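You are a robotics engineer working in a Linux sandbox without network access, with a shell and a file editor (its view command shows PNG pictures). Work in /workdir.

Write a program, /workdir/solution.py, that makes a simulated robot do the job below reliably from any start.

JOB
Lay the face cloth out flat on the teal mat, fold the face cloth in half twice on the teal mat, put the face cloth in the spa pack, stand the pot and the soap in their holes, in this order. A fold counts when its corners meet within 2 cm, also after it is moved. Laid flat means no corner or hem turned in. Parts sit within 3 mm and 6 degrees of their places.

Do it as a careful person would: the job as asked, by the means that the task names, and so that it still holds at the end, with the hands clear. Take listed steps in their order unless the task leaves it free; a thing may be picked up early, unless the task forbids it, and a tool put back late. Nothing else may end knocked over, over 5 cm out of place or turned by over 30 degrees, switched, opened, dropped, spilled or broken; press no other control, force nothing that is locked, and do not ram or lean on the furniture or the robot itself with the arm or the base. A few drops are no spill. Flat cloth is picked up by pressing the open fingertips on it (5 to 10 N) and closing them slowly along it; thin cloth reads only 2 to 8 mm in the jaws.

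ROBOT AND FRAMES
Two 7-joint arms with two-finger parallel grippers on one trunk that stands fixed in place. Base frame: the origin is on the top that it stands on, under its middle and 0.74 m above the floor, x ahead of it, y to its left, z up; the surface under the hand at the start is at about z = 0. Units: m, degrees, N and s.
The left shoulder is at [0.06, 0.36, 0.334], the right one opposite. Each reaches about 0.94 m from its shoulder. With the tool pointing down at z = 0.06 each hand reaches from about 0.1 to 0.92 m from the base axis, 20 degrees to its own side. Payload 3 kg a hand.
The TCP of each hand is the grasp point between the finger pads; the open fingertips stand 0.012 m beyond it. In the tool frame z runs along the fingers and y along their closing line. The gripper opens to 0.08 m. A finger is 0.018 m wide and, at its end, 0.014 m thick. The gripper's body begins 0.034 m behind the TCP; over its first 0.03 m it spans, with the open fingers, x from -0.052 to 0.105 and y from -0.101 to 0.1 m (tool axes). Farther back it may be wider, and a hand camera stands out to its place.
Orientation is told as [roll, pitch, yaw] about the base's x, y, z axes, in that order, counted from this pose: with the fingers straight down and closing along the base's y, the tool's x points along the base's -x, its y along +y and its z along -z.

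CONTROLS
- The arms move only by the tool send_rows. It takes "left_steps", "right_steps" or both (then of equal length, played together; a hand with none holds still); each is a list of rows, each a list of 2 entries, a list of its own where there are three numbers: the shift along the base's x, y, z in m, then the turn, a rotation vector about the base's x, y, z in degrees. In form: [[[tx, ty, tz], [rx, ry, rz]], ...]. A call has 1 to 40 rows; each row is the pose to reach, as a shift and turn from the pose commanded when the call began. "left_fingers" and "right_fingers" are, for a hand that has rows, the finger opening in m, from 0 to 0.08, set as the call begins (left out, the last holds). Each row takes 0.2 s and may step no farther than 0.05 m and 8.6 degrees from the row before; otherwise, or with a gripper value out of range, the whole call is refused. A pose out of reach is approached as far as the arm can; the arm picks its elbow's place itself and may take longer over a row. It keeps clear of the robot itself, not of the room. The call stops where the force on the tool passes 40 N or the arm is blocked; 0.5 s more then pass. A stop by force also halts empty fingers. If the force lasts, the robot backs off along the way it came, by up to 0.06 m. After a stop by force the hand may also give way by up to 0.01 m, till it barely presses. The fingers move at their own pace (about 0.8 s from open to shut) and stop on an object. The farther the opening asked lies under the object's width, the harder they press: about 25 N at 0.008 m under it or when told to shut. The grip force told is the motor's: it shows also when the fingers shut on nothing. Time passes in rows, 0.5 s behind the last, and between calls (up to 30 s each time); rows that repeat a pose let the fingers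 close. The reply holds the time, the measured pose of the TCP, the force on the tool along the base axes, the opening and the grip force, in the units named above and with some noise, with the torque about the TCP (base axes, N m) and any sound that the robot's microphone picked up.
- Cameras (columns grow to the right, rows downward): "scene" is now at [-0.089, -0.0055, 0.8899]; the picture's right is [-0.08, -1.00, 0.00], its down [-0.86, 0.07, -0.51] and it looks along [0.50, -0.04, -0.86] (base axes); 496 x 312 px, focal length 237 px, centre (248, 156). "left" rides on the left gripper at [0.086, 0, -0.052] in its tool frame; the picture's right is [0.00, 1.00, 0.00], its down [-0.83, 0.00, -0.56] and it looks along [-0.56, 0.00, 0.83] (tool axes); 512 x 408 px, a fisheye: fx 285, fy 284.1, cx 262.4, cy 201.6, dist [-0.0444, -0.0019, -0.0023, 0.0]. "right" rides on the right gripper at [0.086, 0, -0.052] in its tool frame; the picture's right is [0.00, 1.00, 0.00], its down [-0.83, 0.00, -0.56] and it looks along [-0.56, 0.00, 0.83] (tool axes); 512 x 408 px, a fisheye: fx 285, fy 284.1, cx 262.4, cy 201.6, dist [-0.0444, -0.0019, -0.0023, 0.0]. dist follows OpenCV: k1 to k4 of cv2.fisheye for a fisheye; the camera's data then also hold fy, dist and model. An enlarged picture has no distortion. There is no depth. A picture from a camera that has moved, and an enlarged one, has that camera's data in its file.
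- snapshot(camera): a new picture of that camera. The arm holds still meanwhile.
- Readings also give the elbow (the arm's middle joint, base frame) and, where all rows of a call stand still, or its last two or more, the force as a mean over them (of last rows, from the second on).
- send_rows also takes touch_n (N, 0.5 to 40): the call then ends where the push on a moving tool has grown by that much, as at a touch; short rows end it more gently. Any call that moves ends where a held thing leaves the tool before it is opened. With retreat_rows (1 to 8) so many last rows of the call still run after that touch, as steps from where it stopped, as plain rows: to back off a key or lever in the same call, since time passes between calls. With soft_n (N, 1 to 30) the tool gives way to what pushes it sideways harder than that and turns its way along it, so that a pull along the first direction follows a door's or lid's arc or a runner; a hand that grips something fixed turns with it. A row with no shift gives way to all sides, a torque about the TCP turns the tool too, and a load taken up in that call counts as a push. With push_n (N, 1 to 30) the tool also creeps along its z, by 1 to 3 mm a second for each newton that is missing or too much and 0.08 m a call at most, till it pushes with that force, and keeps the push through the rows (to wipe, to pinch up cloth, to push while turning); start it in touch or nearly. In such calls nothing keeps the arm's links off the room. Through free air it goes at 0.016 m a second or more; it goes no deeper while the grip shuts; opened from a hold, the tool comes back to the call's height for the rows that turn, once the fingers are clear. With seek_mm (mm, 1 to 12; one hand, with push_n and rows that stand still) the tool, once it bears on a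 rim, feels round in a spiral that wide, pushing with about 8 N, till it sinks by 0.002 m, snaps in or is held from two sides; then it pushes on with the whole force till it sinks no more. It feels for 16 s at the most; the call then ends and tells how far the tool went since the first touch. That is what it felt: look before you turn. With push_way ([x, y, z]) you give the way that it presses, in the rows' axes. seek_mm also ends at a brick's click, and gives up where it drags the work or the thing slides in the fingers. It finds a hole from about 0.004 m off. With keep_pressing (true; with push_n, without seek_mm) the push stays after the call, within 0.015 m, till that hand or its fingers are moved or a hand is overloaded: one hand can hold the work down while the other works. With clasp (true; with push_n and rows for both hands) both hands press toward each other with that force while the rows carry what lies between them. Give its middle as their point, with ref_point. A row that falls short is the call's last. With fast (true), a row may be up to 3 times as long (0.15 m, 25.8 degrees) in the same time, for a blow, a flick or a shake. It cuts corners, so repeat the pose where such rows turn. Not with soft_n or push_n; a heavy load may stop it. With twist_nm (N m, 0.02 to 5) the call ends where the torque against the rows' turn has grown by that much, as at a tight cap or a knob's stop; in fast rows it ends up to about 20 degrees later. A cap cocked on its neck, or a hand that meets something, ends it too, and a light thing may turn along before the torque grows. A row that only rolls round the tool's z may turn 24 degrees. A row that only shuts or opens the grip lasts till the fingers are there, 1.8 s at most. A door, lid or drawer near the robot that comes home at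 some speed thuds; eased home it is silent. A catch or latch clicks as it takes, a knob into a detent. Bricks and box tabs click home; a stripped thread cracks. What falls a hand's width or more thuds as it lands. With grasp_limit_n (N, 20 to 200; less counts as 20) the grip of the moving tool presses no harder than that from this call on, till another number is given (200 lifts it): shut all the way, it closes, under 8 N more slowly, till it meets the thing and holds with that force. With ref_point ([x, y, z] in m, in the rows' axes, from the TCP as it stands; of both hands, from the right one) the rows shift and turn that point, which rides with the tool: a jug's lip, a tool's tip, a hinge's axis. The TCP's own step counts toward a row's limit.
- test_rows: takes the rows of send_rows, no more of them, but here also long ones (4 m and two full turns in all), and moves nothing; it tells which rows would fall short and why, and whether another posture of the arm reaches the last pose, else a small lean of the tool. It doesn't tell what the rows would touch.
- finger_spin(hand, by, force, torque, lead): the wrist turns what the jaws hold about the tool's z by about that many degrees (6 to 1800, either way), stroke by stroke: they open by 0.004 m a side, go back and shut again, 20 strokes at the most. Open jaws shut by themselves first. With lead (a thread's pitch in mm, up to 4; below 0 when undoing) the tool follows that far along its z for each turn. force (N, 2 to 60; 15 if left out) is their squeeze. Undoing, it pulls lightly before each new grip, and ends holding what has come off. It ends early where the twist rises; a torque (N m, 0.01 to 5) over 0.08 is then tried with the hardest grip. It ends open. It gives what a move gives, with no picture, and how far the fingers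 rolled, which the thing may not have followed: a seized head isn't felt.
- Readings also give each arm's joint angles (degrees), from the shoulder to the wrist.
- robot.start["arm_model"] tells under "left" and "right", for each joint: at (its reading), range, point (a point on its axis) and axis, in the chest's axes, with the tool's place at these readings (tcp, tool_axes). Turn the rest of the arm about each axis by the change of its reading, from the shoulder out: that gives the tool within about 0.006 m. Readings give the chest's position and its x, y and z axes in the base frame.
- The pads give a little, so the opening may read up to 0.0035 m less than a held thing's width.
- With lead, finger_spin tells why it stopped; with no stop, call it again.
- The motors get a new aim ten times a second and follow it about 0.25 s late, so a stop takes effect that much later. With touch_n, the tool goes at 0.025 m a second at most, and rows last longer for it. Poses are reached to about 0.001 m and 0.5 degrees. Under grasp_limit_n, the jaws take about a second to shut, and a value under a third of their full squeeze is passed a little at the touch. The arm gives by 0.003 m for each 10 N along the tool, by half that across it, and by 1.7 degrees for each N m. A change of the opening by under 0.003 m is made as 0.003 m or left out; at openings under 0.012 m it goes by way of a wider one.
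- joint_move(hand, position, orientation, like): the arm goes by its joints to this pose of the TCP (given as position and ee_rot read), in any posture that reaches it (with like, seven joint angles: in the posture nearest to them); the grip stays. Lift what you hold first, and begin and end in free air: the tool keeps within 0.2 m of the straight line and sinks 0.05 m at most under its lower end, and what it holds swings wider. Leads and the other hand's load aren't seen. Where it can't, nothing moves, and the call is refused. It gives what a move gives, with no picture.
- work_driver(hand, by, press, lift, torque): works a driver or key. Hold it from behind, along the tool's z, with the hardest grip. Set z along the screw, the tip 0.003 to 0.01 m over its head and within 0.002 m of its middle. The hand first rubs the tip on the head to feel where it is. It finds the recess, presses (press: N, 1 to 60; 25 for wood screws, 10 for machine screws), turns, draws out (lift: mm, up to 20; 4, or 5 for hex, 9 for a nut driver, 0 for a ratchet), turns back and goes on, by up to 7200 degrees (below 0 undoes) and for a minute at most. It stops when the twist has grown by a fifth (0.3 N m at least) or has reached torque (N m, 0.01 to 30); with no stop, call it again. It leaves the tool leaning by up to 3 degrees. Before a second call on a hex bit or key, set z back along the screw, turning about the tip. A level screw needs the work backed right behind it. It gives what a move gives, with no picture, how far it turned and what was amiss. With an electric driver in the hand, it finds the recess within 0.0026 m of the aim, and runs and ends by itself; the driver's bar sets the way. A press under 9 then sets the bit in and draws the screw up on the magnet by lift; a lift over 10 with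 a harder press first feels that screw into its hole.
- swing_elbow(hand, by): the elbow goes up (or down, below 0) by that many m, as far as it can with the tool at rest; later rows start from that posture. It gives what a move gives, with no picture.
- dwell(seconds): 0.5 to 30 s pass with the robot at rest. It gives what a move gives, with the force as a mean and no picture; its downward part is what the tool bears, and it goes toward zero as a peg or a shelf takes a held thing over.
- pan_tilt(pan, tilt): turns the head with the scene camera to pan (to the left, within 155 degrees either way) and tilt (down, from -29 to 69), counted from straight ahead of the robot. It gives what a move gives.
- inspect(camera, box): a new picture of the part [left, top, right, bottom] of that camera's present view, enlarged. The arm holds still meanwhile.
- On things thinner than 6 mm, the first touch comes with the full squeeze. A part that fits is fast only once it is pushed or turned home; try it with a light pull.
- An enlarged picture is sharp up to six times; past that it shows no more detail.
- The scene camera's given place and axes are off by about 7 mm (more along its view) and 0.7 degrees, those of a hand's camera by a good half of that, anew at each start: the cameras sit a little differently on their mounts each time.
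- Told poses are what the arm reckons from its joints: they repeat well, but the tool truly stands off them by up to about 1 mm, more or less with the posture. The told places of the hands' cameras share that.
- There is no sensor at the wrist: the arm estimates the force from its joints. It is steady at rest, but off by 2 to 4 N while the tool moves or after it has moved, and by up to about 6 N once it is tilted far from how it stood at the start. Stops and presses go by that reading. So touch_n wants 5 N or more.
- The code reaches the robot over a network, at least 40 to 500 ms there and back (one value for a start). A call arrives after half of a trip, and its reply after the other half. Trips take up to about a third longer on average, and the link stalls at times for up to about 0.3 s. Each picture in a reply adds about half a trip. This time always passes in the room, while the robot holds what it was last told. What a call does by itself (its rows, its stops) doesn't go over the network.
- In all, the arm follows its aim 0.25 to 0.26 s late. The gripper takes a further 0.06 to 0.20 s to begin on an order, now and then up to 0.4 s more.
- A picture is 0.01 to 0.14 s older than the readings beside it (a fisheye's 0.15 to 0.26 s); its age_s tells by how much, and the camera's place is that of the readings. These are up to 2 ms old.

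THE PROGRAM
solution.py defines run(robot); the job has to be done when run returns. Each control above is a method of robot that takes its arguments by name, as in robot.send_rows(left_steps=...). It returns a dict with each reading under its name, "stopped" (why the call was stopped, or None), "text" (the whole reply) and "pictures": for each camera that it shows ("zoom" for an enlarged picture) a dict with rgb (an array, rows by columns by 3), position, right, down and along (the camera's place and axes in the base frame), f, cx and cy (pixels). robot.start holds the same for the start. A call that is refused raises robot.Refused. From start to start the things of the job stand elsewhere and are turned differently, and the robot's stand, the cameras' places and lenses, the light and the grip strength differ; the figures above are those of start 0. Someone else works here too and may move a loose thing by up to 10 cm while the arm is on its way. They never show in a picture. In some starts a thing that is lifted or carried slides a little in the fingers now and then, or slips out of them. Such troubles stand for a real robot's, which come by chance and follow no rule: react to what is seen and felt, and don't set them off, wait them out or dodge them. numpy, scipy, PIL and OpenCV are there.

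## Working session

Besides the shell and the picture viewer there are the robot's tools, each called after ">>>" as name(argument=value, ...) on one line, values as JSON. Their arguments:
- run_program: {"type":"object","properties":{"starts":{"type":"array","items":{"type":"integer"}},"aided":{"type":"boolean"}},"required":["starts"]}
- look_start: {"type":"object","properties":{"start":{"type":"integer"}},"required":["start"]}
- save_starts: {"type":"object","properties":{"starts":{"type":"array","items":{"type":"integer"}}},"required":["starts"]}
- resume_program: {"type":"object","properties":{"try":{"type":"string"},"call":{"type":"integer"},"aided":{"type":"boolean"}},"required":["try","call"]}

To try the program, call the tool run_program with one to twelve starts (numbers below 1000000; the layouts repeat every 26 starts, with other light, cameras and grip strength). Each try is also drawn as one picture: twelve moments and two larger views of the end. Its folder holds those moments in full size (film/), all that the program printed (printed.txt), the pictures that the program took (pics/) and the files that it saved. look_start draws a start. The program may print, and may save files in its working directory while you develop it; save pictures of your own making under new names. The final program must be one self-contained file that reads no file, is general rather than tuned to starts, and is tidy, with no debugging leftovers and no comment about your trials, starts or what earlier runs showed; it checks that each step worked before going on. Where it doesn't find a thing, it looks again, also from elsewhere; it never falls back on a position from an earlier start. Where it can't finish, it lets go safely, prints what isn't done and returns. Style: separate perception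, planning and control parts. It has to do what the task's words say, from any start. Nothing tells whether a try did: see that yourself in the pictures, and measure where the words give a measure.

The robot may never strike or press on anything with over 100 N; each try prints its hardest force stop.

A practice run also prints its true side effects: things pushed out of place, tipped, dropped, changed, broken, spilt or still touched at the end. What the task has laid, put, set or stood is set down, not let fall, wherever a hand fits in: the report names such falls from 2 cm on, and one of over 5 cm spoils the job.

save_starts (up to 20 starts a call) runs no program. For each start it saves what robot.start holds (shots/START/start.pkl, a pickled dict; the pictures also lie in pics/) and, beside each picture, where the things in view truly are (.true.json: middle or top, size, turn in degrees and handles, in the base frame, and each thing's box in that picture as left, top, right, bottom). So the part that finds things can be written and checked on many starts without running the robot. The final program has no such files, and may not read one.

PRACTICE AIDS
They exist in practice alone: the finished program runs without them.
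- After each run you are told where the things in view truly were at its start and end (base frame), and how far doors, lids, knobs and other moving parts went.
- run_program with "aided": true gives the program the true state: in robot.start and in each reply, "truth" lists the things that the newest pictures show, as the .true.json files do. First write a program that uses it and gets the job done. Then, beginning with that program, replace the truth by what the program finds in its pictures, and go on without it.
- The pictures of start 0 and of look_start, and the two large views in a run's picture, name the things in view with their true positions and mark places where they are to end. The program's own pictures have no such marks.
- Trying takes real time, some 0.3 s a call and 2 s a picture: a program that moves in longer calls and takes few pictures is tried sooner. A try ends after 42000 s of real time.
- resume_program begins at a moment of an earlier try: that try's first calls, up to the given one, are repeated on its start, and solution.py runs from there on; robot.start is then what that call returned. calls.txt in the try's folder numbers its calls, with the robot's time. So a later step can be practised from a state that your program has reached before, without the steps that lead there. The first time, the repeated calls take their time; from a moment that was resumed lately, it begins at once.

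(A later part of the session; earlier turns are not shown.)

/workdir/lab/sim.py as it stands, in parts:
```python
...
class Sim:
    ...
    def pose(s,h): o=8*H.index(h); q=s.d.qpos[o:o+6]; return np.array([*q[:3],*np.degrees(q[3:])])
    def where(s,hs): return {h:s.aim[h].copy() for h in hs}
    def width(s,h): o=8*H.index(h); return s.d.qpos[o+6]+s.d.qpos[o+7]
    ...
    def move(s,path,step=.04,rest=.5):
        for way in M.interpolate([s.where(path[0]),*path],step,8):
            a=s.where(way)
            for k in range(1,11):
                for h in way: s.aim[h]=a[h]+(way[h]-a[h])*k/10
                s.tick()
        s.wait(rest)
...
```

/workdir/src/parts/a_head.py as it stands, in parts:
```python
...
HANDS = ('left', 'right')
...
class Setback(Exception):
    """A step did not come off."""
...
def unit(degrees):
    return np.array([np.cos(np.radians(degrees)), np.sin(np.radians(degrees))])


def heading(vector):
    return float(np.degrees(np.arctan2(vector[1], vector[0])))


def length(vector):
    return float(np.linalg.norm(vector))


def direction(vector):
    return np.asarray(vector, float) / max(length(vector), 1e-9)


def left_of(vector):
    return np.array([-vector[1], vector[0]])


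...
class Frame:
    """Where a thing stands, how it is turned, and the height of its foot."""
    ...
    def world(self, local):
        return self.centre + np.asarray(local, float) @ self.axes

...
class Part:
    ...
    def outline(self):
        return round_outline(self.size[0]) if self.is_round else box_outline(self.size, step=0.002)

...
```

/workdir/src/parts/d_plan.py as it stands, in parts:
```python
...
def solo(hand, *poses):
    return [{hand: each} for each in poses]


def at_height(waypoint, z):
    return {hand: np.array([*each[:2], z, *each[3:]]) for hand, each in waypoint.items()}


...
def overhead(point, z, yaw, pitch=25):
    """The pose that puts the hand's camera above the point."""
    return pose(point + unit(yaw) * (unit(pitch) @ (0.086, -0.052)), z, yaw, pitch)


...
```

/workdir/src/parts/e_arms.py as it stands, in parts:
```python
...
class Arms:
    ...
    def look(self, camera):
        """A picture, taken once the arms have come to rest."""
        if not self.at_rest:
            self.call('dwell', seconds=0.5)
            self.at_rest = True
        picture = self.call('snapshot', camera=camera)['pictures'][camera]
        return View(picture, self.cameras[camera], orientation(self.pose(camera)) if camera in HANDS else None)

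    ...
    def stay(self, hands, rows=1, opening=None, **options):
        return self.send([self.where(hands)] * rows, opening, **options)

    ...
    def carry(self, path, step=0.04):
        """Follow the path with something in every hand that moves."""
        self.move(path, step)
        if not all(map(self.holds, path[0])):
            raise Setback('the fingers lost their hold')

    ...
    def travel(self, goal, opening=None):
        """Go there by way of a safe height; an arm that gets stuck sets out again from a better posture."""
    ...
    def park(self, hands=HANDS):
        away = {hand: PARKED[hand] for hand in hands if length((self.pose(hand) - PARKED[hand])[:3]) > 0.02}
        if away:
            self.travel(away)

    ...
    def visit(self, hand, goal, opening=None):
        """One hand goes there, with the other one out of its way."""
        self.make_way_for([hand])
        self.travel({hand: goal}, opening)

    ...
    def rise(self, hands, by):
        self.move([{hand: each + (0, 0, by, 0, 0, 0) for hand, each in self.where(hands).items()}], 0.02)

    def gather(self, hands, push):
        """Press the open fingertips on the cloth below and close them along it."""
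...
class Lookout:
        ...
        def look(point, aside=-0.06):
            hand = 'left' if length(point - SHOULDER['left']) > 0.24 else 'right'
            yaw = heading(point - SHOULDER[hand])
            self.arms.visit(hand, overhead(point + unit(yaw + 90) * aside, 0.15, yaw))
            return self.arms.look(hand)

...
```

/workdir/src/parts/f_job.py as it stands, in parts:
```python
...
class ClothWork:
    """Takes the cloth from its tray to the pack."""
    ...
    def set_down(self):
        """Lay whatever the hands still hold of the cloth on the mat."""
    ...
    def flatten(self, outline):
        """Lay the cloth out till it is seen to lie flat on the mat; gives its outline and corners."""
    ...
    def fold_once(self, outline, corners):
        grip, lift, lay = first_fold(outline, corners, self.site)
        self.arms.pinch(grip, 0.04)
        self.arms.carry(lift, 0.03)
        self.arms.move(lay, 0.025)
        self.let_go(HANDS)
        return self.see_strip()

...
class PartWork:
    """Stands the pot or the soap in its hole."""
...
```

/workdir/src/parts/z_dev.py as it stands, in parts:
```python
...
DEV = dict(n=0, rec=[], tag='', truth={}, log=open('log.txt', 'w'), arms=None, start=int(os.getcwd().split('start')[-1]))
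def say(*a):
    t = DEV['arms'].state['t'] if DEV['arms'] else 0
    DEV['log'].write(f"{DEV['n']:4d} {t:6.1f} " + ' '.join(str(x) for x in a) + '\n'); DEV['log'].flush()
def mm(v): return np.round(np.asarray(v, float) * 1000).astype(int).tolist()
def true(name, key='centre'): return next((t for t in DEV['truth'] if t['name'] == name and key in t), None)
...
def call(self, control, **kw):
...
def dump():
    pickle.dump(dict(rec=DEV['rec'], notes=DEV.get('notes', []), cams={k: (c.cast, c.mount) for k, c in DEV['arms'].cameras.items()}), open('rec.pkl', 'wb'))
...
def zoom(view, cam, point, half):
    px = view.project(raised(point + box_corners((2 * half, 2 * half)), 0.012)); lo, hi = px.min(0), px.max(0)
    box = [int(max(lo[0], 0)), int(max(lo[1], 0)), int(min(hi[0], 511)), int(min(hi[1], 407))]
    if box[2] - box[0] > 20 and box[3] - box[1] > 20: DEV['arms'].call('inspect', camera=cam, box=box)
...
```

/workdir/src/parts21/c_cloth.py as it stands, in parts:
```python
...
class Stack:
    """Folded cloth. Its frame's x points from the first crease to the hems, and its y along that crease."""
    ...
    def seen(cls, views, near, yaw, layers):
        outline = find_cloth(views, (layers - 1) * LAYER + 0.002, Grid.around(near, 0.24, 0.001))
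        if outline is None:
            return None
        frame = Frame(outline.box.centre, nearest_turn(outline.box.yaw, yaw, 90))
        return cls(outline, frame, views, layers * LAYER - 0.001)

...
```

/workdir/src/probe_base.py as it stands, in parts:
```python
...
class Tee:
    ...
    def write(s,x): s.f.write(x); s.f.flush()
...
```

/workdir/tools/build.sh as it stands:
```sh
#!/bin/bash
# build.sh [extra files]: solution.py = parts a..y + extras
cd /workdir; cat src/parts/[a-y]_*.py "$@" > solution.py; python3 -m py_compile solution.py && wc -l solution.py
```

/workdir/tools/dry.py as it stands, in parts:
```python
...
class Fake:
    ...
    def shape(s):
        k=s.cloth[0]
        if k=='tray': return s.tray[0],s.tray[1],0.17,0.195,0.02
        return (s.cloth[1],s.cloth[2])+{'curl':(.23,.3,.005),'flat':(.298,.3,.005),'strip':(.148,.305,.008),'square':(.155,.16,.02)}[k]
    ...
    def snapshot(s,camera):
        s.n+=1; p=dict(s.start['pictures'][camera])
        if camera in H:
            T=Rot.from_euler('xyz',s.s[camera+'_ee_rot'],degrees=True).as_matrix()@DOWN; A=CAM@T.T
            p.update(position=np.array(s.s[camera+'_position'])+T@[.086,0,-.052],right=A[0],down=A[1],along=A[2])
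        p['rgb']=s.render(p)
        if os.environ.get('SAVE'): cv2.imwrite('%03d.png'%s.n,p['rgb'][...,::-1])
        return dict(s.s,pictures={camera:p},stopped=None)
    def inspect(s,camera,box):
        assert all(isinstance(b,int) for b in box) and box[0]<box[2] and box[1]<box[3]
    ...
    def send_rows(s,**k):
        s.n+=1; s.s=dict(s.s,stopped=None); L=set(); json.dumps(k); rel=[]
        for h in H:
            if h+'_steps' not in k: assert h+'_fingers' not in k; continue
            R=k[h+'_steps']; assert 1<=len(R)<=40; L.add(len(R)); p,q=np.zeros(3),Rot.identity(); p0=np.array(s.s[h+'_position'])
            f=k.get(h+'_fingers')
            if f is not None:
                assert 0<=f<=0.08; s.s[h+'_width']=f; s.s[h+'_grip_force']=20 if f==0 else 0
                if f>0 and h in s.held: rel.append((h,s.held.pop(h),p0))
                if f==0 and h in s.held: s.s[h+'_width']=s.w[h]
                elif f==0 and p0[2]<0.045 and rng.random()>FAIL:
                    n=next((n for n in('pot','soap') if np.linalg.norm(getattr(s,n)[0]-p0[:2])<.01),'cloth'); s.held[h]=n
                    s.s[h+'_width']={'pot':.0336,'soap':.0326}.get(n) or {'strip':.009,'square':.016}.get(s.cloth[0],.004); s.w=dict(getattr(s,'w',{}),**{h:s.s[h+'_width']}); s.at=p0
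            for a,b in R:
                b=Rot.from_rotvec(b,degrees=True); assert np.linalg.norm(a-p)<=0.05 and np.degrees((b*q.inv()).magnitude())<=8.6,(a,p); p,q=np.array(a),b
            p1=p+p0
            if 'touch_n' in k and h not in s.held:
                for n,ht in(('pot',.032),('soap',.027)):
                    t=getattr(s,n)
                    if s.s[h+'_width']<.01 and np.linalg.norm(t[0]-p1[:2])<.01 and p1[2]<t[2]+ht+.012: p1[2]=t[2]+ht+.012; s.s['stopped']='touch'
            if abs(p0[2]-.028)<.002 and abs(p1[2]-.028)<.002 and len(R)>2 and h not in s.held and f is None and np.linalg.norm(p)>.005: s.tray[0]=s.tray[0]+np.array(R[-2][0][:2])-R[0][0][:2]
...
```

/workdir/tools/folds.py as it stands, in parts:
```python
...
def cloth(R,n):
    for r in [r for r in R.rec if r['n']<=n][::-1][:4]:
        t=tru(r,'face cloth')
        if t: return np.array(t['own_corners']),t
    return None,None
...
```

View /workdir/view/m.png

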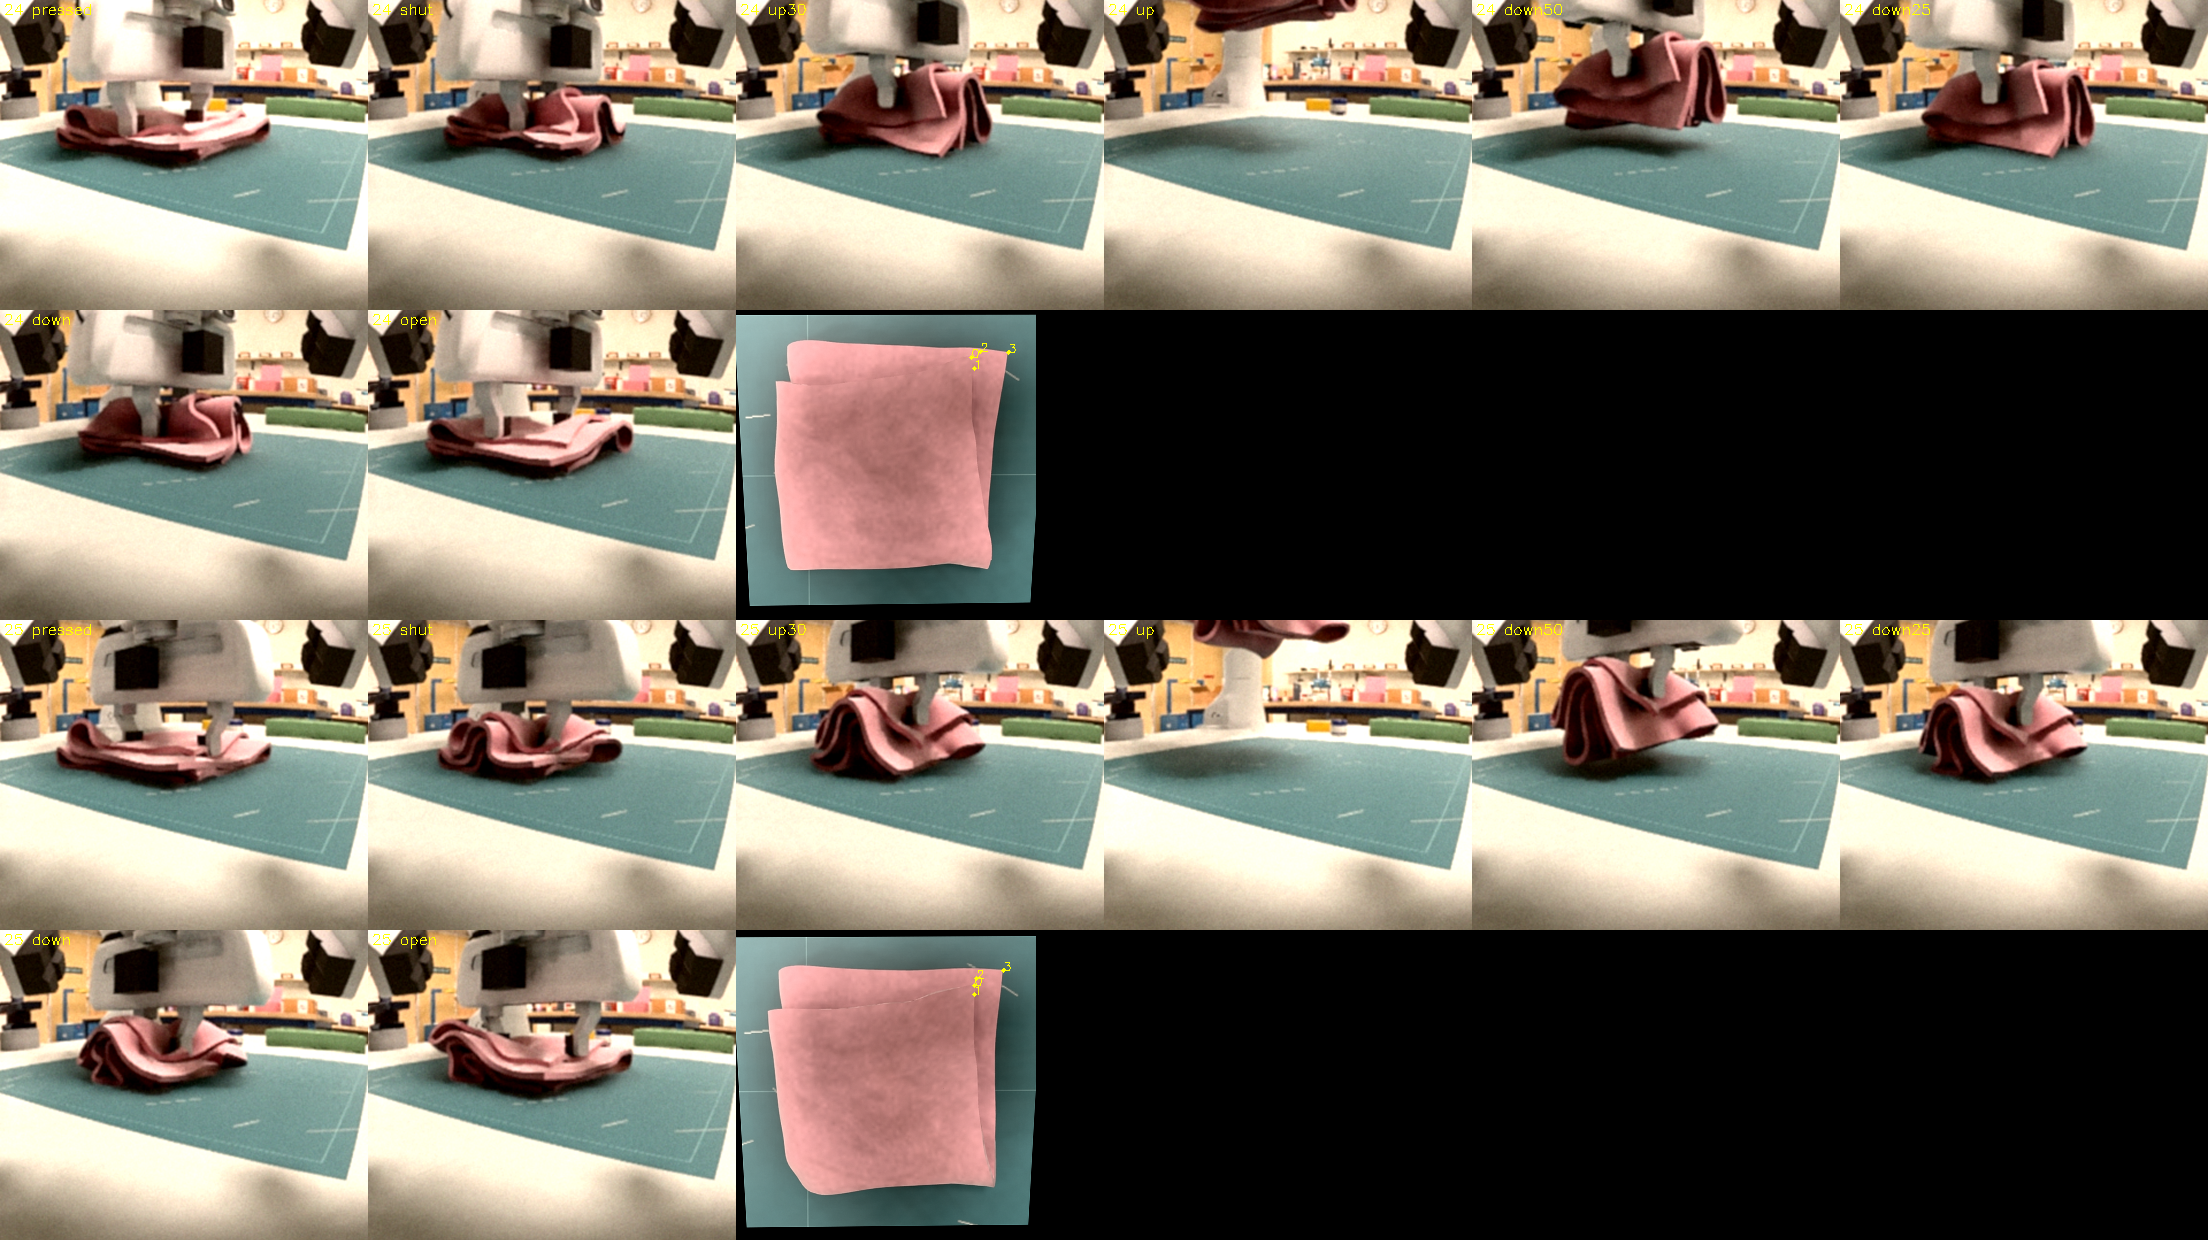

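```bash
cd /workdir; grep -h -A3 '>> fold_twice' runs/022_start*/log.txt | grep gather | head -8; grep -h -A2 'VAR tilt' -B3 runs/022_start[234]/log.txt | grep gather | head -4; sed -n 80,120p tools/dry.py; grep -n -A14 'def second_fold' src/parts21/d_plan.py; sed -n '/fold_once/,$p' runs/022_start0/log.txt | head -14 | cut -c1-260
```

```text
 123  220.0 gather l [513, 11, 18] w9.7 g25
  94  189.0 gather l [516, 110, 18] w9.3 g26
  92  158.7 gather l [514, 112, 19] w9.6 g36
 208  360.3 gather l [515, 114, 18] w9.6 g37
 313  541.7 gather l [514, 114, 18] w9.6 g38
  90  176.3 gather l [513, 105, 19] w7.9 g33
 221  450.4 gather l [515, 115, 18] w7.4 g23
  92  164.4 gather l [519, 65, 18] w11.5 g25
  78  139.2 gather l [486, 79, 16] w4.9 g17 r [500, -182, 16] w4.6 g26
 180  318.7 gather l [491, 88, 16] w4.6 g26 r [505, -174, 17] w4.6 g26
  94  225.1 gather l [492, 121, 16] w4.2 g34 r [490, -140, 16] w4.2 g34
 249  577.4 gather l [513, 130, 16] w3.8 g34 r [516, -129, 16] w4.2 g35
                setattr(s,s.held[h],[p1[:2],e[2]+90,max(p1[2]-.0275,0)])
                if rng.random()<FAIL/2: getattr(s,s.held.pop(h))[2]=0; s.s[h+'_width']=0; s.s['stopped']='the held thing left the tool'
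            elif h in s.held and rng.random()<FAIL/8: s.held.pop(h); s.s[h+'_width']=0; s.s['stopped']='the held thing left the tool'; s.cloth=['curl',s.mat[0],20]
        for h,n,p0 in rel[:1]:
            if n!='cloth': getattr(s,n)[2]=.008 if box(p0[:2],*s.pack[:2],.28,.21) else 0; continue
            c=s.cloth; site=np.array([.5,s.mat[0][1]+.005])
            if np.linalg.norm(p0-s.at)<.01: continue
            if len(rel)==2: s.cloth=['curl',site,0] if c[0]=='tray' else ['strip',site+[.015,0],0] if c[0]=='flat' and p0[2]<.03 else ['flat',site,2]
            elif c[0]=='strip' and p0[2]<.048: s.cloth=['square',c[1]-[0,.075],0]
            elif c[0]=='square' and p0[1]>s.mat[0][1]+.19: s.cloth=['square',s.pack[0]-U(s.pack[1])*.038,s.pack[1]-90]
            else: s.cloth=['curl',site,35]
        assert len(L)==1; s.s['t']+=0.2*L.pop()+0.7
        return s.s
    def __getattr__(s,n):
        assert n in('pan_tilt','dwell','swing_elbow','joint_move'),n
        return lambda **k: s.s
os.makedirs('/tmp/dry_start'+st,exist_ok=True); os.chdir('/tmp/dry_start'+st)
f=Fake(); runpy.run_path('/workdir/solution.py')['run'](f); print('dry ok',f.n,round(f.s['t']),file=sys.stderr)
190:def second_fold(strip, opening):
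191-    """Take both layers at the strip's left end and turn them over onto its right end."""
192-    lane = strip.extent(0, 1, 0.12) - 0.06
193-    inset = 0.004 + opening / 2
194-    start = strip.frame.world((lane, strip.extent(1, 1, lane) - inset))
195-    end = strip.frame.world((lane, -strip.extent(1, -1, lane) + inset + opening / 2 + 0.016))
196-    arc = ((0, 0), (0.03, 0.04), (0.25, 0.09), (0.5, 0.11), (0.75, 0.095), (0.95, 0.06), (1, 0.045))
197-    grip, *path = solo('left', *[pose(start + (end - start) * share, z, strip.frame.yaw) for share, z in arc])
198-    return grip, path
199-
200-
201-def stowing(square, pack, opening):
202-    """Take all layers at the open end, let them hang, and draw them down into the pack's bay."""
203-    lane, inset = 0.012, 0.006 + opening / 2
204-    frame, bay = square.frame, Frame(pack.world(BAY), nearest_turn(pack.yaw - 90, 0, 180))
```

```bash
cd /workdir; ls src/x*.py; ls runs | tail -3; sed -n '1,200p' runs/022_start0/log.txt | grep -n -B6 -A6 'out of reach' | head -50 | cut -c1-260; sed -n 118,130p runs/022_start0/calls.txt
```

```text
src/x21.py
src/x22.py
src/xr.py
023_start2
024_start2
025_start2
38- 110  197.1 carried l w4.4 g25 r w4.4 g25
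39- 116  205.3 cloth area 0.513 corners [([577, -254], 93), ([572, 44], 100), ([421, 42], 88), ([421, -258], 86)]  TRUE open 0.54 top 18 c0-c3 [-11, 4, 2] c1-c2 [-12, 1, -4]
40- 116  205.3 RES fold1 size [308, 163] area 0.506 ledge x+ 0 y- 0 y+ 4 w [147, 153] TRUE open 0.54 top 18 c0-c3 [-11, 4, 2] c1-c2 [-12, 1, -4]
41- 118  205.3 >> fold_twice
42- 123  220.0 gather l [513, 11, 18] w9.7 g25
43- 123  220.0 pinch l [513, 11, 18] w9.7 g25
44: 126  227.7    TXT send_rows left hand out of reach, approached as far as the arm can: row 6 (row 6: the arm is stretched; short by 0.025 m and 4.0 degrees)
45: 126  227.7 SETBACK a pose is out of reach
46- 126  227.7 >> unwind
47: 129  237.5    TXT send_rows left hand out of reach, approached as far as the arm can: row 19 (row 19: the arm is stretched; short by 0.026 m and 1.0 degrees)
48: 129  237.5 SETBACK a pose is out of reach
49- 133  242.5 cloth area 0.261 corners [([581, -246], 90), ([595, -99], 84), ([426, -94], 95), ([428, -243], 89)]  TRUE open 0.29 top 42 x [-5, -4, 7, 4] y [6, 2, 2, -11] z [21, 3, 7, 16] SPREAD 19
50- 133  242.5 >> lay_again
51- 133  242.5 >> draw_out
52- 139  254.7 gather l [558, -222, 24] w6.2 g17
53- 139  254.7 pinch l [558, -222, 24] w6.2 g17
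54- 139  254.7 >> drape
55: 140  258.5    TXT send_rows left hand out of reach, approached as far as the arm can: row 15 (row 15: the arm is stretched; short by 0.028 m and 0.0 degrees)
56: 140  258.5 SETBACK a pose is out of reach
57- 145  264.5 cloth area 0.259 corners [([688, -230], 90), ([729, -164], 93), ([727, -106], 88), ([559, -70], 101), ([538, -214], 93)]  TRUE open 0.29 top 52 x [-31, 10, 30, -10] y [-36, 55, 23, -42] z [10, 5, 3, 3] SPREAD 100
58- 145  264.5 >> lay_again
59- 145  264.5 >> draw_out
60- 147  268.2    TXT test_rows left hand would fall short: row 3, 4 (row 3: the arm is stretched; short by 0.012 m and 0.0 degrees; no clear posture reaches the last pose from here; it does with the to
61- 148  268.2    TXT test_rows left hand would fall short: row 3, 4 (row 3: the arm is stretched; short by 0.029 m and 5.0 degrees; no clear posture reaches the last pose from here)
62- 155  284.5 gather l [698, -122, 25] w3.3 g15
63- 155  284.5 pinch l [698, -122, 25] w3.3 g15
64- 155  284.5 >> drape
65: 156  288.0    TXT send_rows left hand out of reach, approached as far as the arm can: row 13 (row 13: the arm is stretched; short by 0.021 m and 0.0 degrees)
66: 156  288.0 SETBACK a pose is out of reach
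67: 164  301.5    TXT send_rows left hand out of reach, approached as far as the arm can: row 11 (row 11: the arm is stretched; short by 0.016 m and 5.0 degrees)
68: 164  301.5 SETBACK a pose is out of reach
69- 164  301.5 >> unwind
70: 167  311.5    TXT send_rows left hand out of reach, approached as far as the arm can: row 15 (row 15: the arm is stretched; short by 0.025 m and 1.0 degrees)
71: 167  311.5 SETBACK a pose is out of reach
72: 174  323.0    TXT send_rows left hand out of reach, approached as far as the arm can: row 11 (row 11: the arm is stretched; short by 0.015 m and 5.0 degrees)
73: 174  323.0 SETBACK a pose is out of reach
74- 174  323.0 >> unwind
75: 177  331.9    TXT send_rows left hand out of reach, approached as far as the arm can: row 15 (row 15: the arm is stretched; short by 0.027 m and 1.0 degrees)
76: 177  331.9 SETBACK a pose is out of reach
77- 177  331.9 SETBACK the pot does not sit in its hole
78- 180  336.1 pack [581.7, 240.7] 85.1 z0.0 TRUE [579, 244] 85.0 tilt 0 foot 0.0
79- 187  343.3 soap [375.4, 301.8] 14.2 z-0.0 TRUE [375, 302] 14.0 tilt 0 foot 0.0
80- 194  351.7 pot [403.2, 186.6] -45.0 z1.8 TRUE [403, 186] 102.0 tilt 0 foot 0.0
81- 197  356.1 hole [579.9, 244.7] 85.1 z0.0  TRUE [579, 244] 85.0 tilt 0 foot 0.0
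82- 198  356.1 >> pick
118 207.1 s inspect
119 209.8 s send_rows
120 213.1 s send_rows
121 216.3 s send_rows
122 217.6 s send_rows
123 220.0 s send_rows
124 223.9 s send_rows
125 225.4 s send_rows
126 227.7 s send_rows
127 228.6 s send_rows
128 232.7 s joint_move
129 237.5 s send_rows
130 241.3 s send_rows
```

```bash
cd /workdir; cat > src/x26.py <<'E'


# ---- experiment 26 ----
ClothWork.LAYS = 7
class Lab:
    def __init__(s, cw): s.cw, s.A, s.LO, s.film = cw, cw.arms, cw.lookout, False
    def corners(s):
        t = true('face cloth')
        if not t: raise Setback('no truth')
        return np.array(t['own_corners'])
    def glance(s, tag, cam='left'):
        DEV['tag'] = tag; s.A.call('snapshot', camera=cam)
    def watch(s, tag):
        if s.film: s.glance(tag, 'right')
    def log_strip(s, tag):
        c = s.corners(); br, tr, tl, bl = c[s.order]; s.c = c
        s.ay = direction(((bl + tl) - (br + tr))[:2]); s.ax = -left_of(s.ay); s.M = np.array([s.ax, s.ay])
        s.eL, s.eR = s.M @ (bl - tl)[:2], s.M @ (br - tr)[:2]
        say('STR %-8s order %s top %2d left %s right %s yaw %.0f len %s' % (tag, ''.join(map(str, s.order)), true('face cloth')['top_z'] * 1000, mm(s.eL), mm(s.eR), heading(s.ax), mm([length(bl - br), length(tl - tr)])))
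    def see_strip(s, tag):
        DEV['tag'] = tag; s.strip = s.cw.see_strip(); s.log_strip(tag)
        if max(length(s.eL), length(s.eR)) > 0.05 or s.strip.outline.size[0] < 0.28: raise Setback('strip spoilt')
    def log_square(s, tag):
        c = s.corners(); q = c[s.stack]; s.q = q.copy(); at = q[1, :2].copy(); d = (q[:, :2] - at) @ s.M.T
        s.spread = max(length(a - b) for a in d for b in d)
        say('LAY %-8s top %2d at %s x %s u %s z %s S %d' % (tag, true('face cloth')['top_z'] * 1000, mm(at), mm(d[:, 0]), mm(d[:, 1] * s.side), mm(q[:, 2]), round(s.spread * 1000)))
    def see_square(s, tag, near, yaw=None):
        DEV['tag'] = tag; yaw = heading(s.ax) if yaw is None else yaw
        s.A.visit('left', overhead(near - unit(yaw) * 0.01, 0.19, yaw, 20)); view = s.A.look('left')
        s.sq = Stack.seen([view], near, yaw, 4)
        if s.sq is None: raise Setback('no stack')
        zoom(view, 'left', s.sq.frame.centre, 0.10); s.log_square(tag); dump()
    def grab(s, grip, opening, push):
        A = s.A; hands = list(grip)
        A.travel(at_height(grip, 0.06), opening); A.gather(hands, push)
        return A.where(hands)
    def release(s, hands, opening, push=6):
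        s.A.stay(hands, 2, push_n=push); s.A.stay(hands, 2, opening, push_n=push)
        say('released', *[mm(s.A.pose(h)[:3]) for h in hands]); s.A.rise(hands, 0.03)
    def trim(s, L, opening, push, lift, gain):
        A = s.A; br, tr, tl, bl = s.c[s.order][:, :2]; yaw = heading(s.ay)
        spots = [t - s.ax * (opening / 2 + 0.012 + max(0, -e[0])) - s.ay * side * (0.028 + max(0, -side * e[1])) for t, e, side in ((tl, s.eL, 1), (tr, s.eR, -1))]
        grip = {'left': pose(spots[0], 0, yaw - 180), 'right': pose(spots[1], 0, yaw)}
        at = s.grab(grip, opening, push); w = [A.width(h) for h in HANDS]
        dy = (s.eL[1] + s.eR[1]) / 2 - L
        shift = {h: gain * np.array([e[0], dy]) @ s.M for h, e in zip(HANDS, (s.eL, s.eR))}
        say('VAR trim L', mm(L), 'open', mm(opening), 'push', push, 'lift', mm(lift), 'gain', gain, 'w', np.round(np.array(w) * 1000, 1), 'shift', [mm(v) for v in shift.values()])
        if min(w) > 0.0025 and max(w) < 0.0075:
            slack = lift ** 2 / 0.25
            way = lambda k, dz, back: {h: at[h] + (*(shift[h] * k - s.ax * back), dz, 0, 0, 0) for h in HANDS}
            A.move([way(0, lift, slack), way(1, lift, slack), way(1, 0.003, 0)], 0.012)
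        s.release(HANDS, opening); s.see_strip('trim')
    def turn_over(s, opening, over, short):
        A, c = s.A, s.c[s.order][:, :2]; br, tr, tl, bl = s.order; sign = 1 if s.eL[1] + s.eR[1] >= 0 else -1
        s.stack, s.side = ([br, tr, tl, bl] if sign > 0 else [bl, tl, tr, br]), -sign
        q = s.c[s.stack][:, :2]; out = s.ay * sign; hand = 'left'
        tip = q[2:].mean(0); tip = tip + out * max((p - tip) @ out for p in q[2:]); inset = over + opening / 2
        start = tip - s.ax * 0.055 - out * inset
        far = q[:2].mean(0); far = far - out * max((far - p) @ out for p in q[:2])
        end = far - s.ax * 0.055 + out * (inset + opening / 2 + short)
        say('VAR turn_over sign', sign, 'open', mm(opening), 'over', mm(over), 'short', mm(short))
        A.park(['right']); yaw = heading(s.ax)
        s.grab({hand: pose(start, 0, yaw)}, opening, 10)
        if A.width(hand) < 0.0075: s.release([hand], opening); raise Setback('one layer')
        arc = ((0.03, 0.04), (0.25, 0.09), (0.5, 0.11), (0.75, 0.095), (0.95, 0.06), (1, 0.045))
        A.move(solo(hand, *[pose(start + (end - start) * k, z, yaw) for k, z in arc]), 0.02)
        A.stay([hand], 1, 0.07); s.see_square('turned', far - s.ax * 0.07 + out * 0.075)
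    def post(s):
        if s.film: s.A.travel({'right': pose(s.cw.site + (0.02, 0) - unit(135) * 0.25, 0.11, 135, -45)}, 0.08)
        else: s.A.park(['right'])
    def lay_under(s, at, mark, hang, opening, back):
        """The hand holds the top pair, whose mean corner belongs at `mark` from the hand."""
        A = s.A; out = Y * s.side; mid = s.cw.site + X * 0.01; yaw = 0.0
        mark = Frame(np.zeros(2), yaw - at[3]).world(mark)
        P = lambda u, z: pose(mid + out * u, z, yaw)
        A.carry(solo('left', pose(at[:2], 0.06, at[3]), pose((at[:2] + mid) / 2, 0.17, at[3]), P(0.11, hang + 0.035)), 0.03); s.watch('hung')
        A.move(solo('left', P(0.09, hang + 0.015), P(0.04, hang - 0.015)), 0.025); s.watch('touch')
        A.move(solo('left', P(-0.085, hang - 0.135)), 0.025); s.watch('laid')
        s.M = np.eye(2); s.ax, s.ay = X, Y
        s.glance('laid'); s.log_square('laid'); goal = s.q[:2, :2].mean(0) - mark
        A.move(solo('left', pose(goal - out * 0.06, 0.075, yaw), pose(goal - out * 0.02, 0.052, yaw)), 0.015); s.watch('over')
        s.glance('over'); s.log_square('over'); goal = s.q[:2, :2].mean(0) - mark
        A.move(solo('left', pose(goal + out * back, 0.04, yaw), pose(goal, 0.029, yaw)), 0.01); s.watch('down')
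        A.stay(['left'], 2, push_n=7); s.glance('pressed'); s.log_square('pressed'); s.watch('pressed')
        s.release(['left'], opening, 7); s.watch('open')
        s.see_square('under', s.q[:2, :2].mean(0) - out * 0.075 - X * 0.07)
    def fold_under(s, opening, tail, lane, back):
        A = s.A; br, tr, tl, bl = s.order; sign = 1 if s.eL[1] + s.eR[1] >= 0 else -1
        s.stack, s.side = ([tr, br, bl, tl] if sign > 0 else [tl, bl, br, tr]), sign
        tip = s.c[s.stack][2:, :2].mean(0); inset = opening / 2 + tail
        say('VAR fold_under sign', sign, 'open', mm(opening), 'tail', mm(tail), 'lane', mm(lane), 'back', mm(back))
        s.post(); at = s.grab({'left': pose(tip - s.ax * lane - s.ay * sign * inset, 0, heading(s.ax))}, opening, 11)['left']; s.watch('shut')
        if A.width('left') < 0.0075: s.release(['left'], opening); raise Setback('one layer')
        s.lay_under(at, tip - at[:2], 0.30 - inset - opening / 2 + 0.012, opening, back)
    def hang_fold(s, lane, bias):
        A = s.A; br, tr, tl, bl = s.order
        s.stack, s.side = [bl, tl, tr, br][::1], 1
        s.stack = [tl, bl, br, tr]; s.side = -1
        mid = s.c[:, :2].mean(0) - s.ax * lane + s.ay * bias; yaw = heading(s.ax)
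        say('VAR hang_fold lane', mm(lane), 'bias', mm(bias))
        s.post(); at = s.grab({'left': pose(mid, 0, yaw)}, 0.07, 11)['left']; s.watch('shut')
        if A.width('left') < 0.0075: s.release(['left'], 0.07); raise Setback('one layer')
        crease = s.cw.site + (0.015, 0.07); P = lambda a, z: pose(crease - Y * a, z, 0)
        A.carry(solo('left', pose(mid, 0.10, yaw), pose(mid, 0.165, yaw), P(0.18, 0.17)), 0.03); s.watch('hung')
        A.move(solo('left', P(0.15, 0.135), P(0.03, 0.048), P(0, 0.034)), 0.025); s.watch('laid')
        A.stay(['left'], 1, 0.07); s.watch('open'); s.M = np.eye(2); s.ax, s.ay = X, Y
        s.see_square('hung', crease - Y * 0.075)
    def top_pair(s, openings, push, lane=0.05, tail=0.016):
        A = s.A; out = s.ay * s.side
        for opening in openings:
            tip = s.q[3, :2]; inset = opening / 2 + tail
            at = s.grab({'left': pose(tip - s.ax * lane - out * inset, 0, heading(s.ax))}, opening, push)['left']; w = A.width('left')
            A.rise(['left'], 0.025); s.glance('raised'); z = s.corners()[s.stack][:, 2]
            say('VAR top_pair open', mm(opening), 'push', push, 'w %.1f then %.1f' % (w * 1000, A.width('left') * 1000), 'z', mm(z))
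            if 0.0068 < A.width('left') < 0.0115: return at, opening, inset
            A.move(solo('left', at + (0, 0, 0.003, 0, 0, 0)), 0.012); s.release(['left'], opening); s.glance('put back'); s.log_square('put back')
        return None, None, None
    def nudge(s, openings, push):
        A = s.A; q = s.q[:, :2].copy(); at, opening, _ = s.top_pair(openings, push)
        if at is not None:
            shift = q[:2].mean(0) - q[2:].mean(0); say('VAR nudge shift', mm(s.M @ shift * (1, s.side)))
            A.move(solo('left', at + (*shift, 0.025, 0, 0, 0), at + (*shift, 0.003, 0, 0, 0)), 0.008); s.release(['left'], opening)
        s.see_square('nudged', s.sq.frame.centre)
    def tent(s, at, opening, push, goal=None, turn=0):
        A, f = s.A, s.sq.frame; local = np.array([at[0], at[1] * s.side])
        p = s.grab({'left': pose(f.world(local), 0, f.yaw + turn)}, opening, push)['left']
        say('VAR tent at', mm(at), 'open', mm(opening), 'push', push, 'turn', turn, 'w %.1f' % (A.width('left') * 1000))
        g = goal or Frame(s.cw.site + (0.01, 0), 0); xy = g.world(local)
        if A.width('left') > 0.0135:
            A.carry(solo('left', pose(p[:2], 0.14, p[3]), pose(xy, 0.14, g.yaw + turn), pose(xy, 0.09, g.yaw + turn)), 0.03)
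            A.move(solo('left', pose(xy, p[2] + g.z + 0.003, g.yaw + turn)), 0.012)
            R = Frame(np.zeros(2), g.yaw - f.yaw); s.ax, s.ay = R.world(s.ax), R.world(s.ay); s.M = np.array([s.ax, s.ay])
        else: g = f
        s.release(['left'], opening, 7); s.see_square('tent', g.centre, g.yaw)
    def unfold(s, push):
        A = s.A; at, opening, inset = s.top_pair((0.05, 0.042, 0.058), push, 0.065)
        if at is None: raise Setback('top pair not caught')
        hang = 0.30 - inset - opening / 2 + 0.012; out = Y * s.side; mid = s.cw.site + X * 0.015
        P = lambda u, z: pose(mid + out * u, z, 0); end = 0.15 - inset
        A.carry(solo('left', pose(at[:2] - out * 0.03, 0.12, at[3]), P(-0.02, hang + 0.04), P(-0.17, hang + 0.035)), 0.03)
        A.move(solo('left', P(-0.15, hang + 0.01), P(-0.10, hang - 0.015), P(end - 0.03, 0.055), P(end, 0.023)), 0.025)
        s.release(['left'], opening, 7)
        a, b, c, d = s.stack
        s.order = [a, b, c, d][::1]
        s.order = [b, a, d, c] if s.side > 0 else [c, d, a, b]
        s.see_strip('unfolded')
def x_carry_out(self):
    n, lab, A = DEV['start'] % 26, Lab(self), self.arms; n = min(n, 11) if n > 10 else n
    have, turn = False, -1
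    while A.state['t'] < 520 and turn < 5:
        turn += 1; k = n + turn * 5
        try:
            if not have:
                if A.state['t'] > 440: break
                flat = self.flatten(self.lookout.cloth(self.site)[0] if turn else None)
                c = lab.corners(); d = c[:, :2] - c[:, :2].mean(0); f = lambda a, b: int(np.argmax(d @ (a, b)))
                lab.order = [f(-1, -1), f(1, -1), f(1, 1), f(-1, 1)]
                lab.strip = self.fold_once(*flat); lab.log_strip('hang')
            have = False
            for i in range((1, 2, 1, 0)[k % 4]):
                sign = 1 if lab.eL[1] + lab.eR[1] >= 0 else -1
                lab.trim(0.010 * sign, (0.026, 0.032, 0.038)[(k + i) % 3], (6, 8)[k // 3 % 2], (0.03, 0.05)[k // 2 % 2], (1.0, 1.3)[i])
            lab.film = turn == 0 and n in (1, 2, 3, 5, 6, 9)
            kind = 'uutuhtuutuuh'[(n + turn * 2) % 12]
            if kind == 'u': lab.fold_under((0.06, 0.07)[k % 2], (0.014, 0.028)[k // 2 % 2], (0.055, 0.07)[k // 4 % 2], (0, 0.006)[k // 3 % 2])
            elif kind == 't': lab.turn_over(0.052, 0.004, (0.02, 0.026)[k % 2])
            else: lab.hang_fold((0.04, 0.07)[k % 2], 0.008)
            lab.film = False
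            if 0.014 < lab.spread < 0.05: lab.nudge(((0.05, 0.042), (0.044, 0.054))[k % 2], (7, 10)[k // 2 % 2])
            if lab.spread < 0.05:
                lab.tent(((0, 0), (0.01, 0.012), (0.015, 0), (0, -0.01))[k % 4], (0.08, 0.072)[k // 4 % 2], 12)
            if lab.spread < 0.07 and A.state['t'] < 490: lab.unfold((7, 10)[k % 2]); have = True
        except Setback:
            self.set_down()
ClothWork.carry_out = x_carry_out
PartWork.carry_out = lambda self: None
ClothWork.restore_tray = lambda self: None
E
python3 - <<'E'
s=open('tools/dry.py').read()
s=s.replace("        return dict(s.s,pictures={camera:p},stopped=None)\n","""        c=s.shape(); k=s.cloth[0]; L={'strip':[(.07,-.15),(.08,-.152),(.08,.148),(.07,.15)],'square':[(.07,-.07),(.08,-.07),(.08,-.09),(.07,-.07)]}.get(k,[(-.15,-.15),(.15,-.15),(.15,.15),(-.15,.15)])
        T=[dict(name='face cloth',centre=[*c[0],0],own_corners=[[*(c[0]+l),.005] for l in L],top_z=.02,lies_open={'strip':.5,'square':.28}.get(k,1))]
        return dict(s.s,pictures={camera:p},stopped=None,truth=T)
""")
s=s.replace("            if np.linalg.norm(p0-s.at)<.01: continue\n","            if np.linalg.norm(p0-s.at)<.01 or (len(rel)==2 and c[0]=='strip' and np.linalg.norm(p0[:2]-s.at[:2])<.3 and p0[2]<.03): continue\n            if c[0]=='square' and s.w[h]<.012: s.cloth=['strip',site+[.015,0],0] if abs(p0[1]-site[1])>.085 and p0[2]<.026 else c; continue\n            if c[0]=='square' and p0[1]<s.mat[0][1]+.19 and p0[2]<.035: s.cloth=['square',p0[:2],0]; continue\n")
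s=s.replace("{'strip':.009,'square':.016}.get(s.cloth[0],.004)","{'strip':.009 if s.last>.045 else .004,'square':.016 if s.last>.065 else .009}.get(s.cloth[0],.004)")
s=s.replace("                assert 0<=f<=0.08;","                s.last=f or getattr(s,'last',.08)\n                assert 0<=f<=0.08;")
open('tools/dry.py','w').write(s)
E
tools/build.sh src/parts/z_dev.py src/x26.py; for s in 1 2 4; do timeout 500 python3 tools/dry.py $s 2>&1 | tail -3; grep -E 'VAR|STR|LAY|SETBACK|ERR' /tmp/dry_start$s/log.txt | cut -c1-150 | head -24; done
```

```text
1857 solution.py
dry ok 418 518
  77   93.9 STR hang     order 0123 top 20 left [-10, 2] right [-10, 2] yaw -0 len [300, 300]
  81   99.7 VAR trim L 10 open 32 push 6 lift 30 gain 1.0 w [4. 4.] shift [[-10, -8], [-10, -8]]
  91  107.4 STR trim     order 0123 top 20 left [-10, 2] right [-10, 2] yaw -0 len [300, 300]
  95  113.2 VAR trim L 10 open 38 push 6 lift 30 gain 1.3 w [4. 4.] shift [[-13, -10], [-13, -10]]
 105  120.9 STR trim     order 0123 top 20 left [-10, 2] right [-10, 2] yaw -0 len [300, 300]
 105  120.9 VAR fold_under sign 1 open 70 tail 14 lane 55 back 0
 118  137.9 LAY laid     top 20 at [585, -155] x [10, 0, 0, 10] u [-2, 0, 300, 298] z [5, 5, 5, 5] S 302
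 121  142.0 LAY over     top 20 at [585, -155] x [10, 0, 0, 10] u [-2, 0, 300, 298] z [5, 5, 5, 5] S 302
 125  144.8 LAY pressed  top 20 at [585, -155] x [10, 0, 0, 10] u [-2, 0, 300, 298] z [5, 5, 5, 5] S 302
 135  154.3 LAY under    top 20 at [585, -150] x [10, 0, 0, 10] u [0, 0, 0, -20] z [5, 5, 5, 5] S 22
 141  160.8 VAR top_pair open 44 push 7 w 9.0 then 9.0 z [5, 5, 5, 5]
 141  160.8 VAR nudge shift [0, 10]
 149  167.7 LAY nudged   top 20 at [585, -155] x [10, 0, 0, 10] u [-2, 0, 300, 298] z [5, 5, 5, 5] S 302
 179  202.3 STR hang     order 0123 top 20 left [-10, 2] right [-10, 2] yaw -0 len [300, 300]
 183  208.1 VAR trim L 10 open 26 push 6 lift 50 gain 1.0 w [4. 4.] shift [[-10, -8], [-10, -8]]
 193  216.4 STR trim     order 0123 top 20 left [-10, 2] right [-10, 2] yaw -0 len [300, 300]
 193  216.4 VAR fold_under sign 1 open 60 tail 28 lane 70 back 0
 202  232.6 LAY laid     top 20 at [585, -155] x [10, 0, 0, 10] u [-2, 0, 300, 298] z [5, 5, 5, 5] S 302
 204  236.7 LAY over     top 20 at [585, -155] x [10, 0, 0, 10] u [-2, 0, 300, 298] z [5, 5, 5, 5] S 302
 207  239.5 LAY pressed  top 20 at [585, -155] x [10, 0, 0, 10] u [-2, 0, 300, 298] z [5, 5, 5, 5] S 302
 214  244.3 LAY under    top 20 at [585, -150] x [10, 0, 0, 10] u [0, 0, 0, -20] z [5, 5, 5, 5] S 22
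 220  250.8 VAR top_pair open 50 push 10 w 9.0 then 9.0 z [5, 5, 5, 5]
 220  250.8 VAR nudge shift [0, 10]
 228  257.7 LAY nudged   top 20 at [585, -155] x [10, 0, 0, 10] u [-2, 0, 300, 298] z [5, 5, 5, 5] S 302
dry ok 384 498
  85  113.7 STR hang     order 0123 top 20 left [-10, 2] right [-10, 2] yaw -0 len [300, 300]
  89  119.5 VAR trim L 10 open 38 push 6 lift 50 gain 1.0 w [4. 4.] shift [[-10, -8], [-10, -8]]
  99  127.8 STR trim     order 0123 top 20 left [-10, 2] right [-10, 2] yaw -0 len [300, 300]
  99  127.8 VAR turn_over sign 1 open 52 over 4 short 20
 110  144.0 LAY turned   top 20 at [595, -200] x [-10, 0, 0, -10] u [0, 0, 20, 0] z [5, 5, 5, 5] S 22
 116  150.5 VAR top_pair open 50 push 10 w 9.0 then 9.0 z [5, 5, 5, 5]
 116  150.5 VAR nudge shift [0, -10]
 124  157.2 LAY nudged   top 20 at [595, -207] x [-10, 0, 0, -10] u [-2, 0, -300, -302] z [5, 5, 5, 5] S 302
 154  191.8 STR hang     order 0123 top 20 left [-10, 2] right [-10, 2] yaw -0 len [300, 300]
 154  191.8 VAR hang_fold lane 70 bias 8
 166  209.5 LAY hung     top 20 at [585, -200] x [10, 0, 0, 10] u [20, 0, 0, 0] z [5, 5, 5, 5] S 22
 172  216.2 VAR top_pair open 44 push 10 w 9.0 then 9.0 z [5, 5, 5, 5]
 172  216.2 VAR nudge shift [0, 10]
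 180  222.9 LAY nudged   top 20 at [585, 95] x [10, 0, 0, 10] u [2, 0, 300, 302] z [5, 5, 5, 5] S 302
 210  257.5 STR hang     order 0123 top 20 left [-10, 2] right [-10, 2] yaw -0 len [300, 300]
 214  263.3 VAR trim L 10 open 26 push 6 lift 30 gain 1.0 w [4. 4.] shift [[-10, -8], [-10, -8]]
 224  271.0 STR trim     order 0123 top 20 left [-10, 2] right [-10, 2] yaw -0 len [300, 300]
 224  271.0 VAR fold_under sign 1 open 60 tail 14 lane 70 back 0
 233  287.4 LAY laid     top 20 at [585, -205] x [10, 0, 0, 10] u [-2, 0, 300, 298] z [5, 5, 5, 5] S 302
 235  291.3 LAY over     top 20 at [585, -205] x [10, 0, 0, 10] u [-2, 0, 300, 298] z [5, 5, 5, 5] S 302
 238  294.1 LAY pressed  top 20 at [585, -205] x [10, 0, 0, 10] u [-2, 0, 300, 298] z [5, 5, 5, 5] S 302
 245  298.9 LAY under    top 20 at [585, -200] x [10, 0, 0, 10] u [0, 0, 0, -20] z [5, 5, 5, 5] S 22
 251  305.4 VAR top_pair open 50 push 7 w 9.0 then 9.0 z [5, 5, 5, 5]
 251  305.4 VAR nudge shift [0, 10]
dry ok 394 508
  85  112.5 STR hang     order 0123 top 20 left [-10, 2] right [-10, 2] yaw -0 len [300, 300]
  89  118.3 VAR trim L 10 open 32 push 8 lift 30 gain 1.0 w [4. 4.] shift [[-10, -8], [-10, -8]]
  99  126.0 STR trim     order 0123 top 20 left [-10, 2] right [-10, 2] yaw -0 len [300, 300]
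  99  126.0 VAR hang_fold lane 40 bias 8
 111  143.7 LAY hung     top 20 at [585, -150] x [10, 0, 0, 10] u [20, 0, 0, 0] z [5, 5, 5, 5] S 22
 117  150.4 VAR top_pair open 50 push 7 w 9.0 then 9.0 z [5, 5, 5, 5]
 117  150.4 VAR nudge shift [0, 10]
 125  157.1 LAY nudged   top 20 at [585, 145] x [10, 0, 0, 10] u [2, 0, 300, 302] z [5, 5, 5, 5] S 302
 155  191.7 STR hang     order 0123 top 20 left [-10, 2] right [-10, 2] yaw -0 len [300, 300]
 159  197.5 VAR trim L 10 open 26 push 8 lift 30 gain 1.0 w [4. 4.] shift [[-10, -8], [-10, -8]]
 169  205.2 STR trim     order 0123 top 20 left [-10, 2] right [-10, 2] yaw -0 len [300, 300]
 173  211.0 VAR trim L 10 open 32 push 8 lift 30 gain 1.3 w [4. 4.] shift [[-13, -10], [-13, -10]]
 183  218.7 STR trim     order 0123 top 20 left [-10, 2] right [-10, 2] yaw -0 len [300, 300]
 183  218.7 VAR fold_under sign 1 open 70 tail 14 lane 55 back 6
 192  235.1 LAY laid     top 20 at [585, -155] x [10, 0, 0, 10] u [-2, 0, 300, 298] z [5, 5, 5, 5] S 302
 194  239.2 LAY over     top 20 at [585, -155] x [10, 0, 0, 10] u [-2, 0, 300, 298] z [5, 5, 5, 5] S 302
 197  242.0 LAY pressed  top 20 at [585, -155] x [10, 0, 0, 10] u [-2, 0, 300, 298] z [5, 5, 5, 5] S 302
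 204  246.8 LAY under    top 20 at [585, -150] x [10, 0, 0, 10] u [0, 0, 0, -20] z [5, 5, 5, 5] S 22
 210  253.3 VAR top_pair open 44 push 7 w 9.0 then 9.0 z [5, 5, 5, 5]
 210  253.3 VAR nudge shift [0, 10]
 218  260.2 LAY nudged   top 20 at [585, -155] x [10, 0, 0, 10] u [-2, 0, 300, 298] z [5, 5, 5, 5] S 302
 248  294.8 STR hang     order 0123 top 20 left [-10, 2] right [-10, 2] yaw -0 len [300, 300]
 252  300.6 VAR trim L 10 open 38 push 6 lift 50 gain 1.0 w [4. 4.] shift [[-10, -8], [-10, -8]]
 262  308.9 STR trim     order 0123 top 20 left [-10, 2] right [-10, 2] yaw -0 len [300, 300]
```

```bash
cd /workdir; sed -i 's/lab.hang_fold((0.04, 0.07)\[k % 2\], 0.008)/lab.hang_fold((0.04, 0.07)[k % 2], -0.008)/' src/x26.py; tools/build.sh src/parts/z_dev.py src/x26.py
```

```text
1857 solution.py
```

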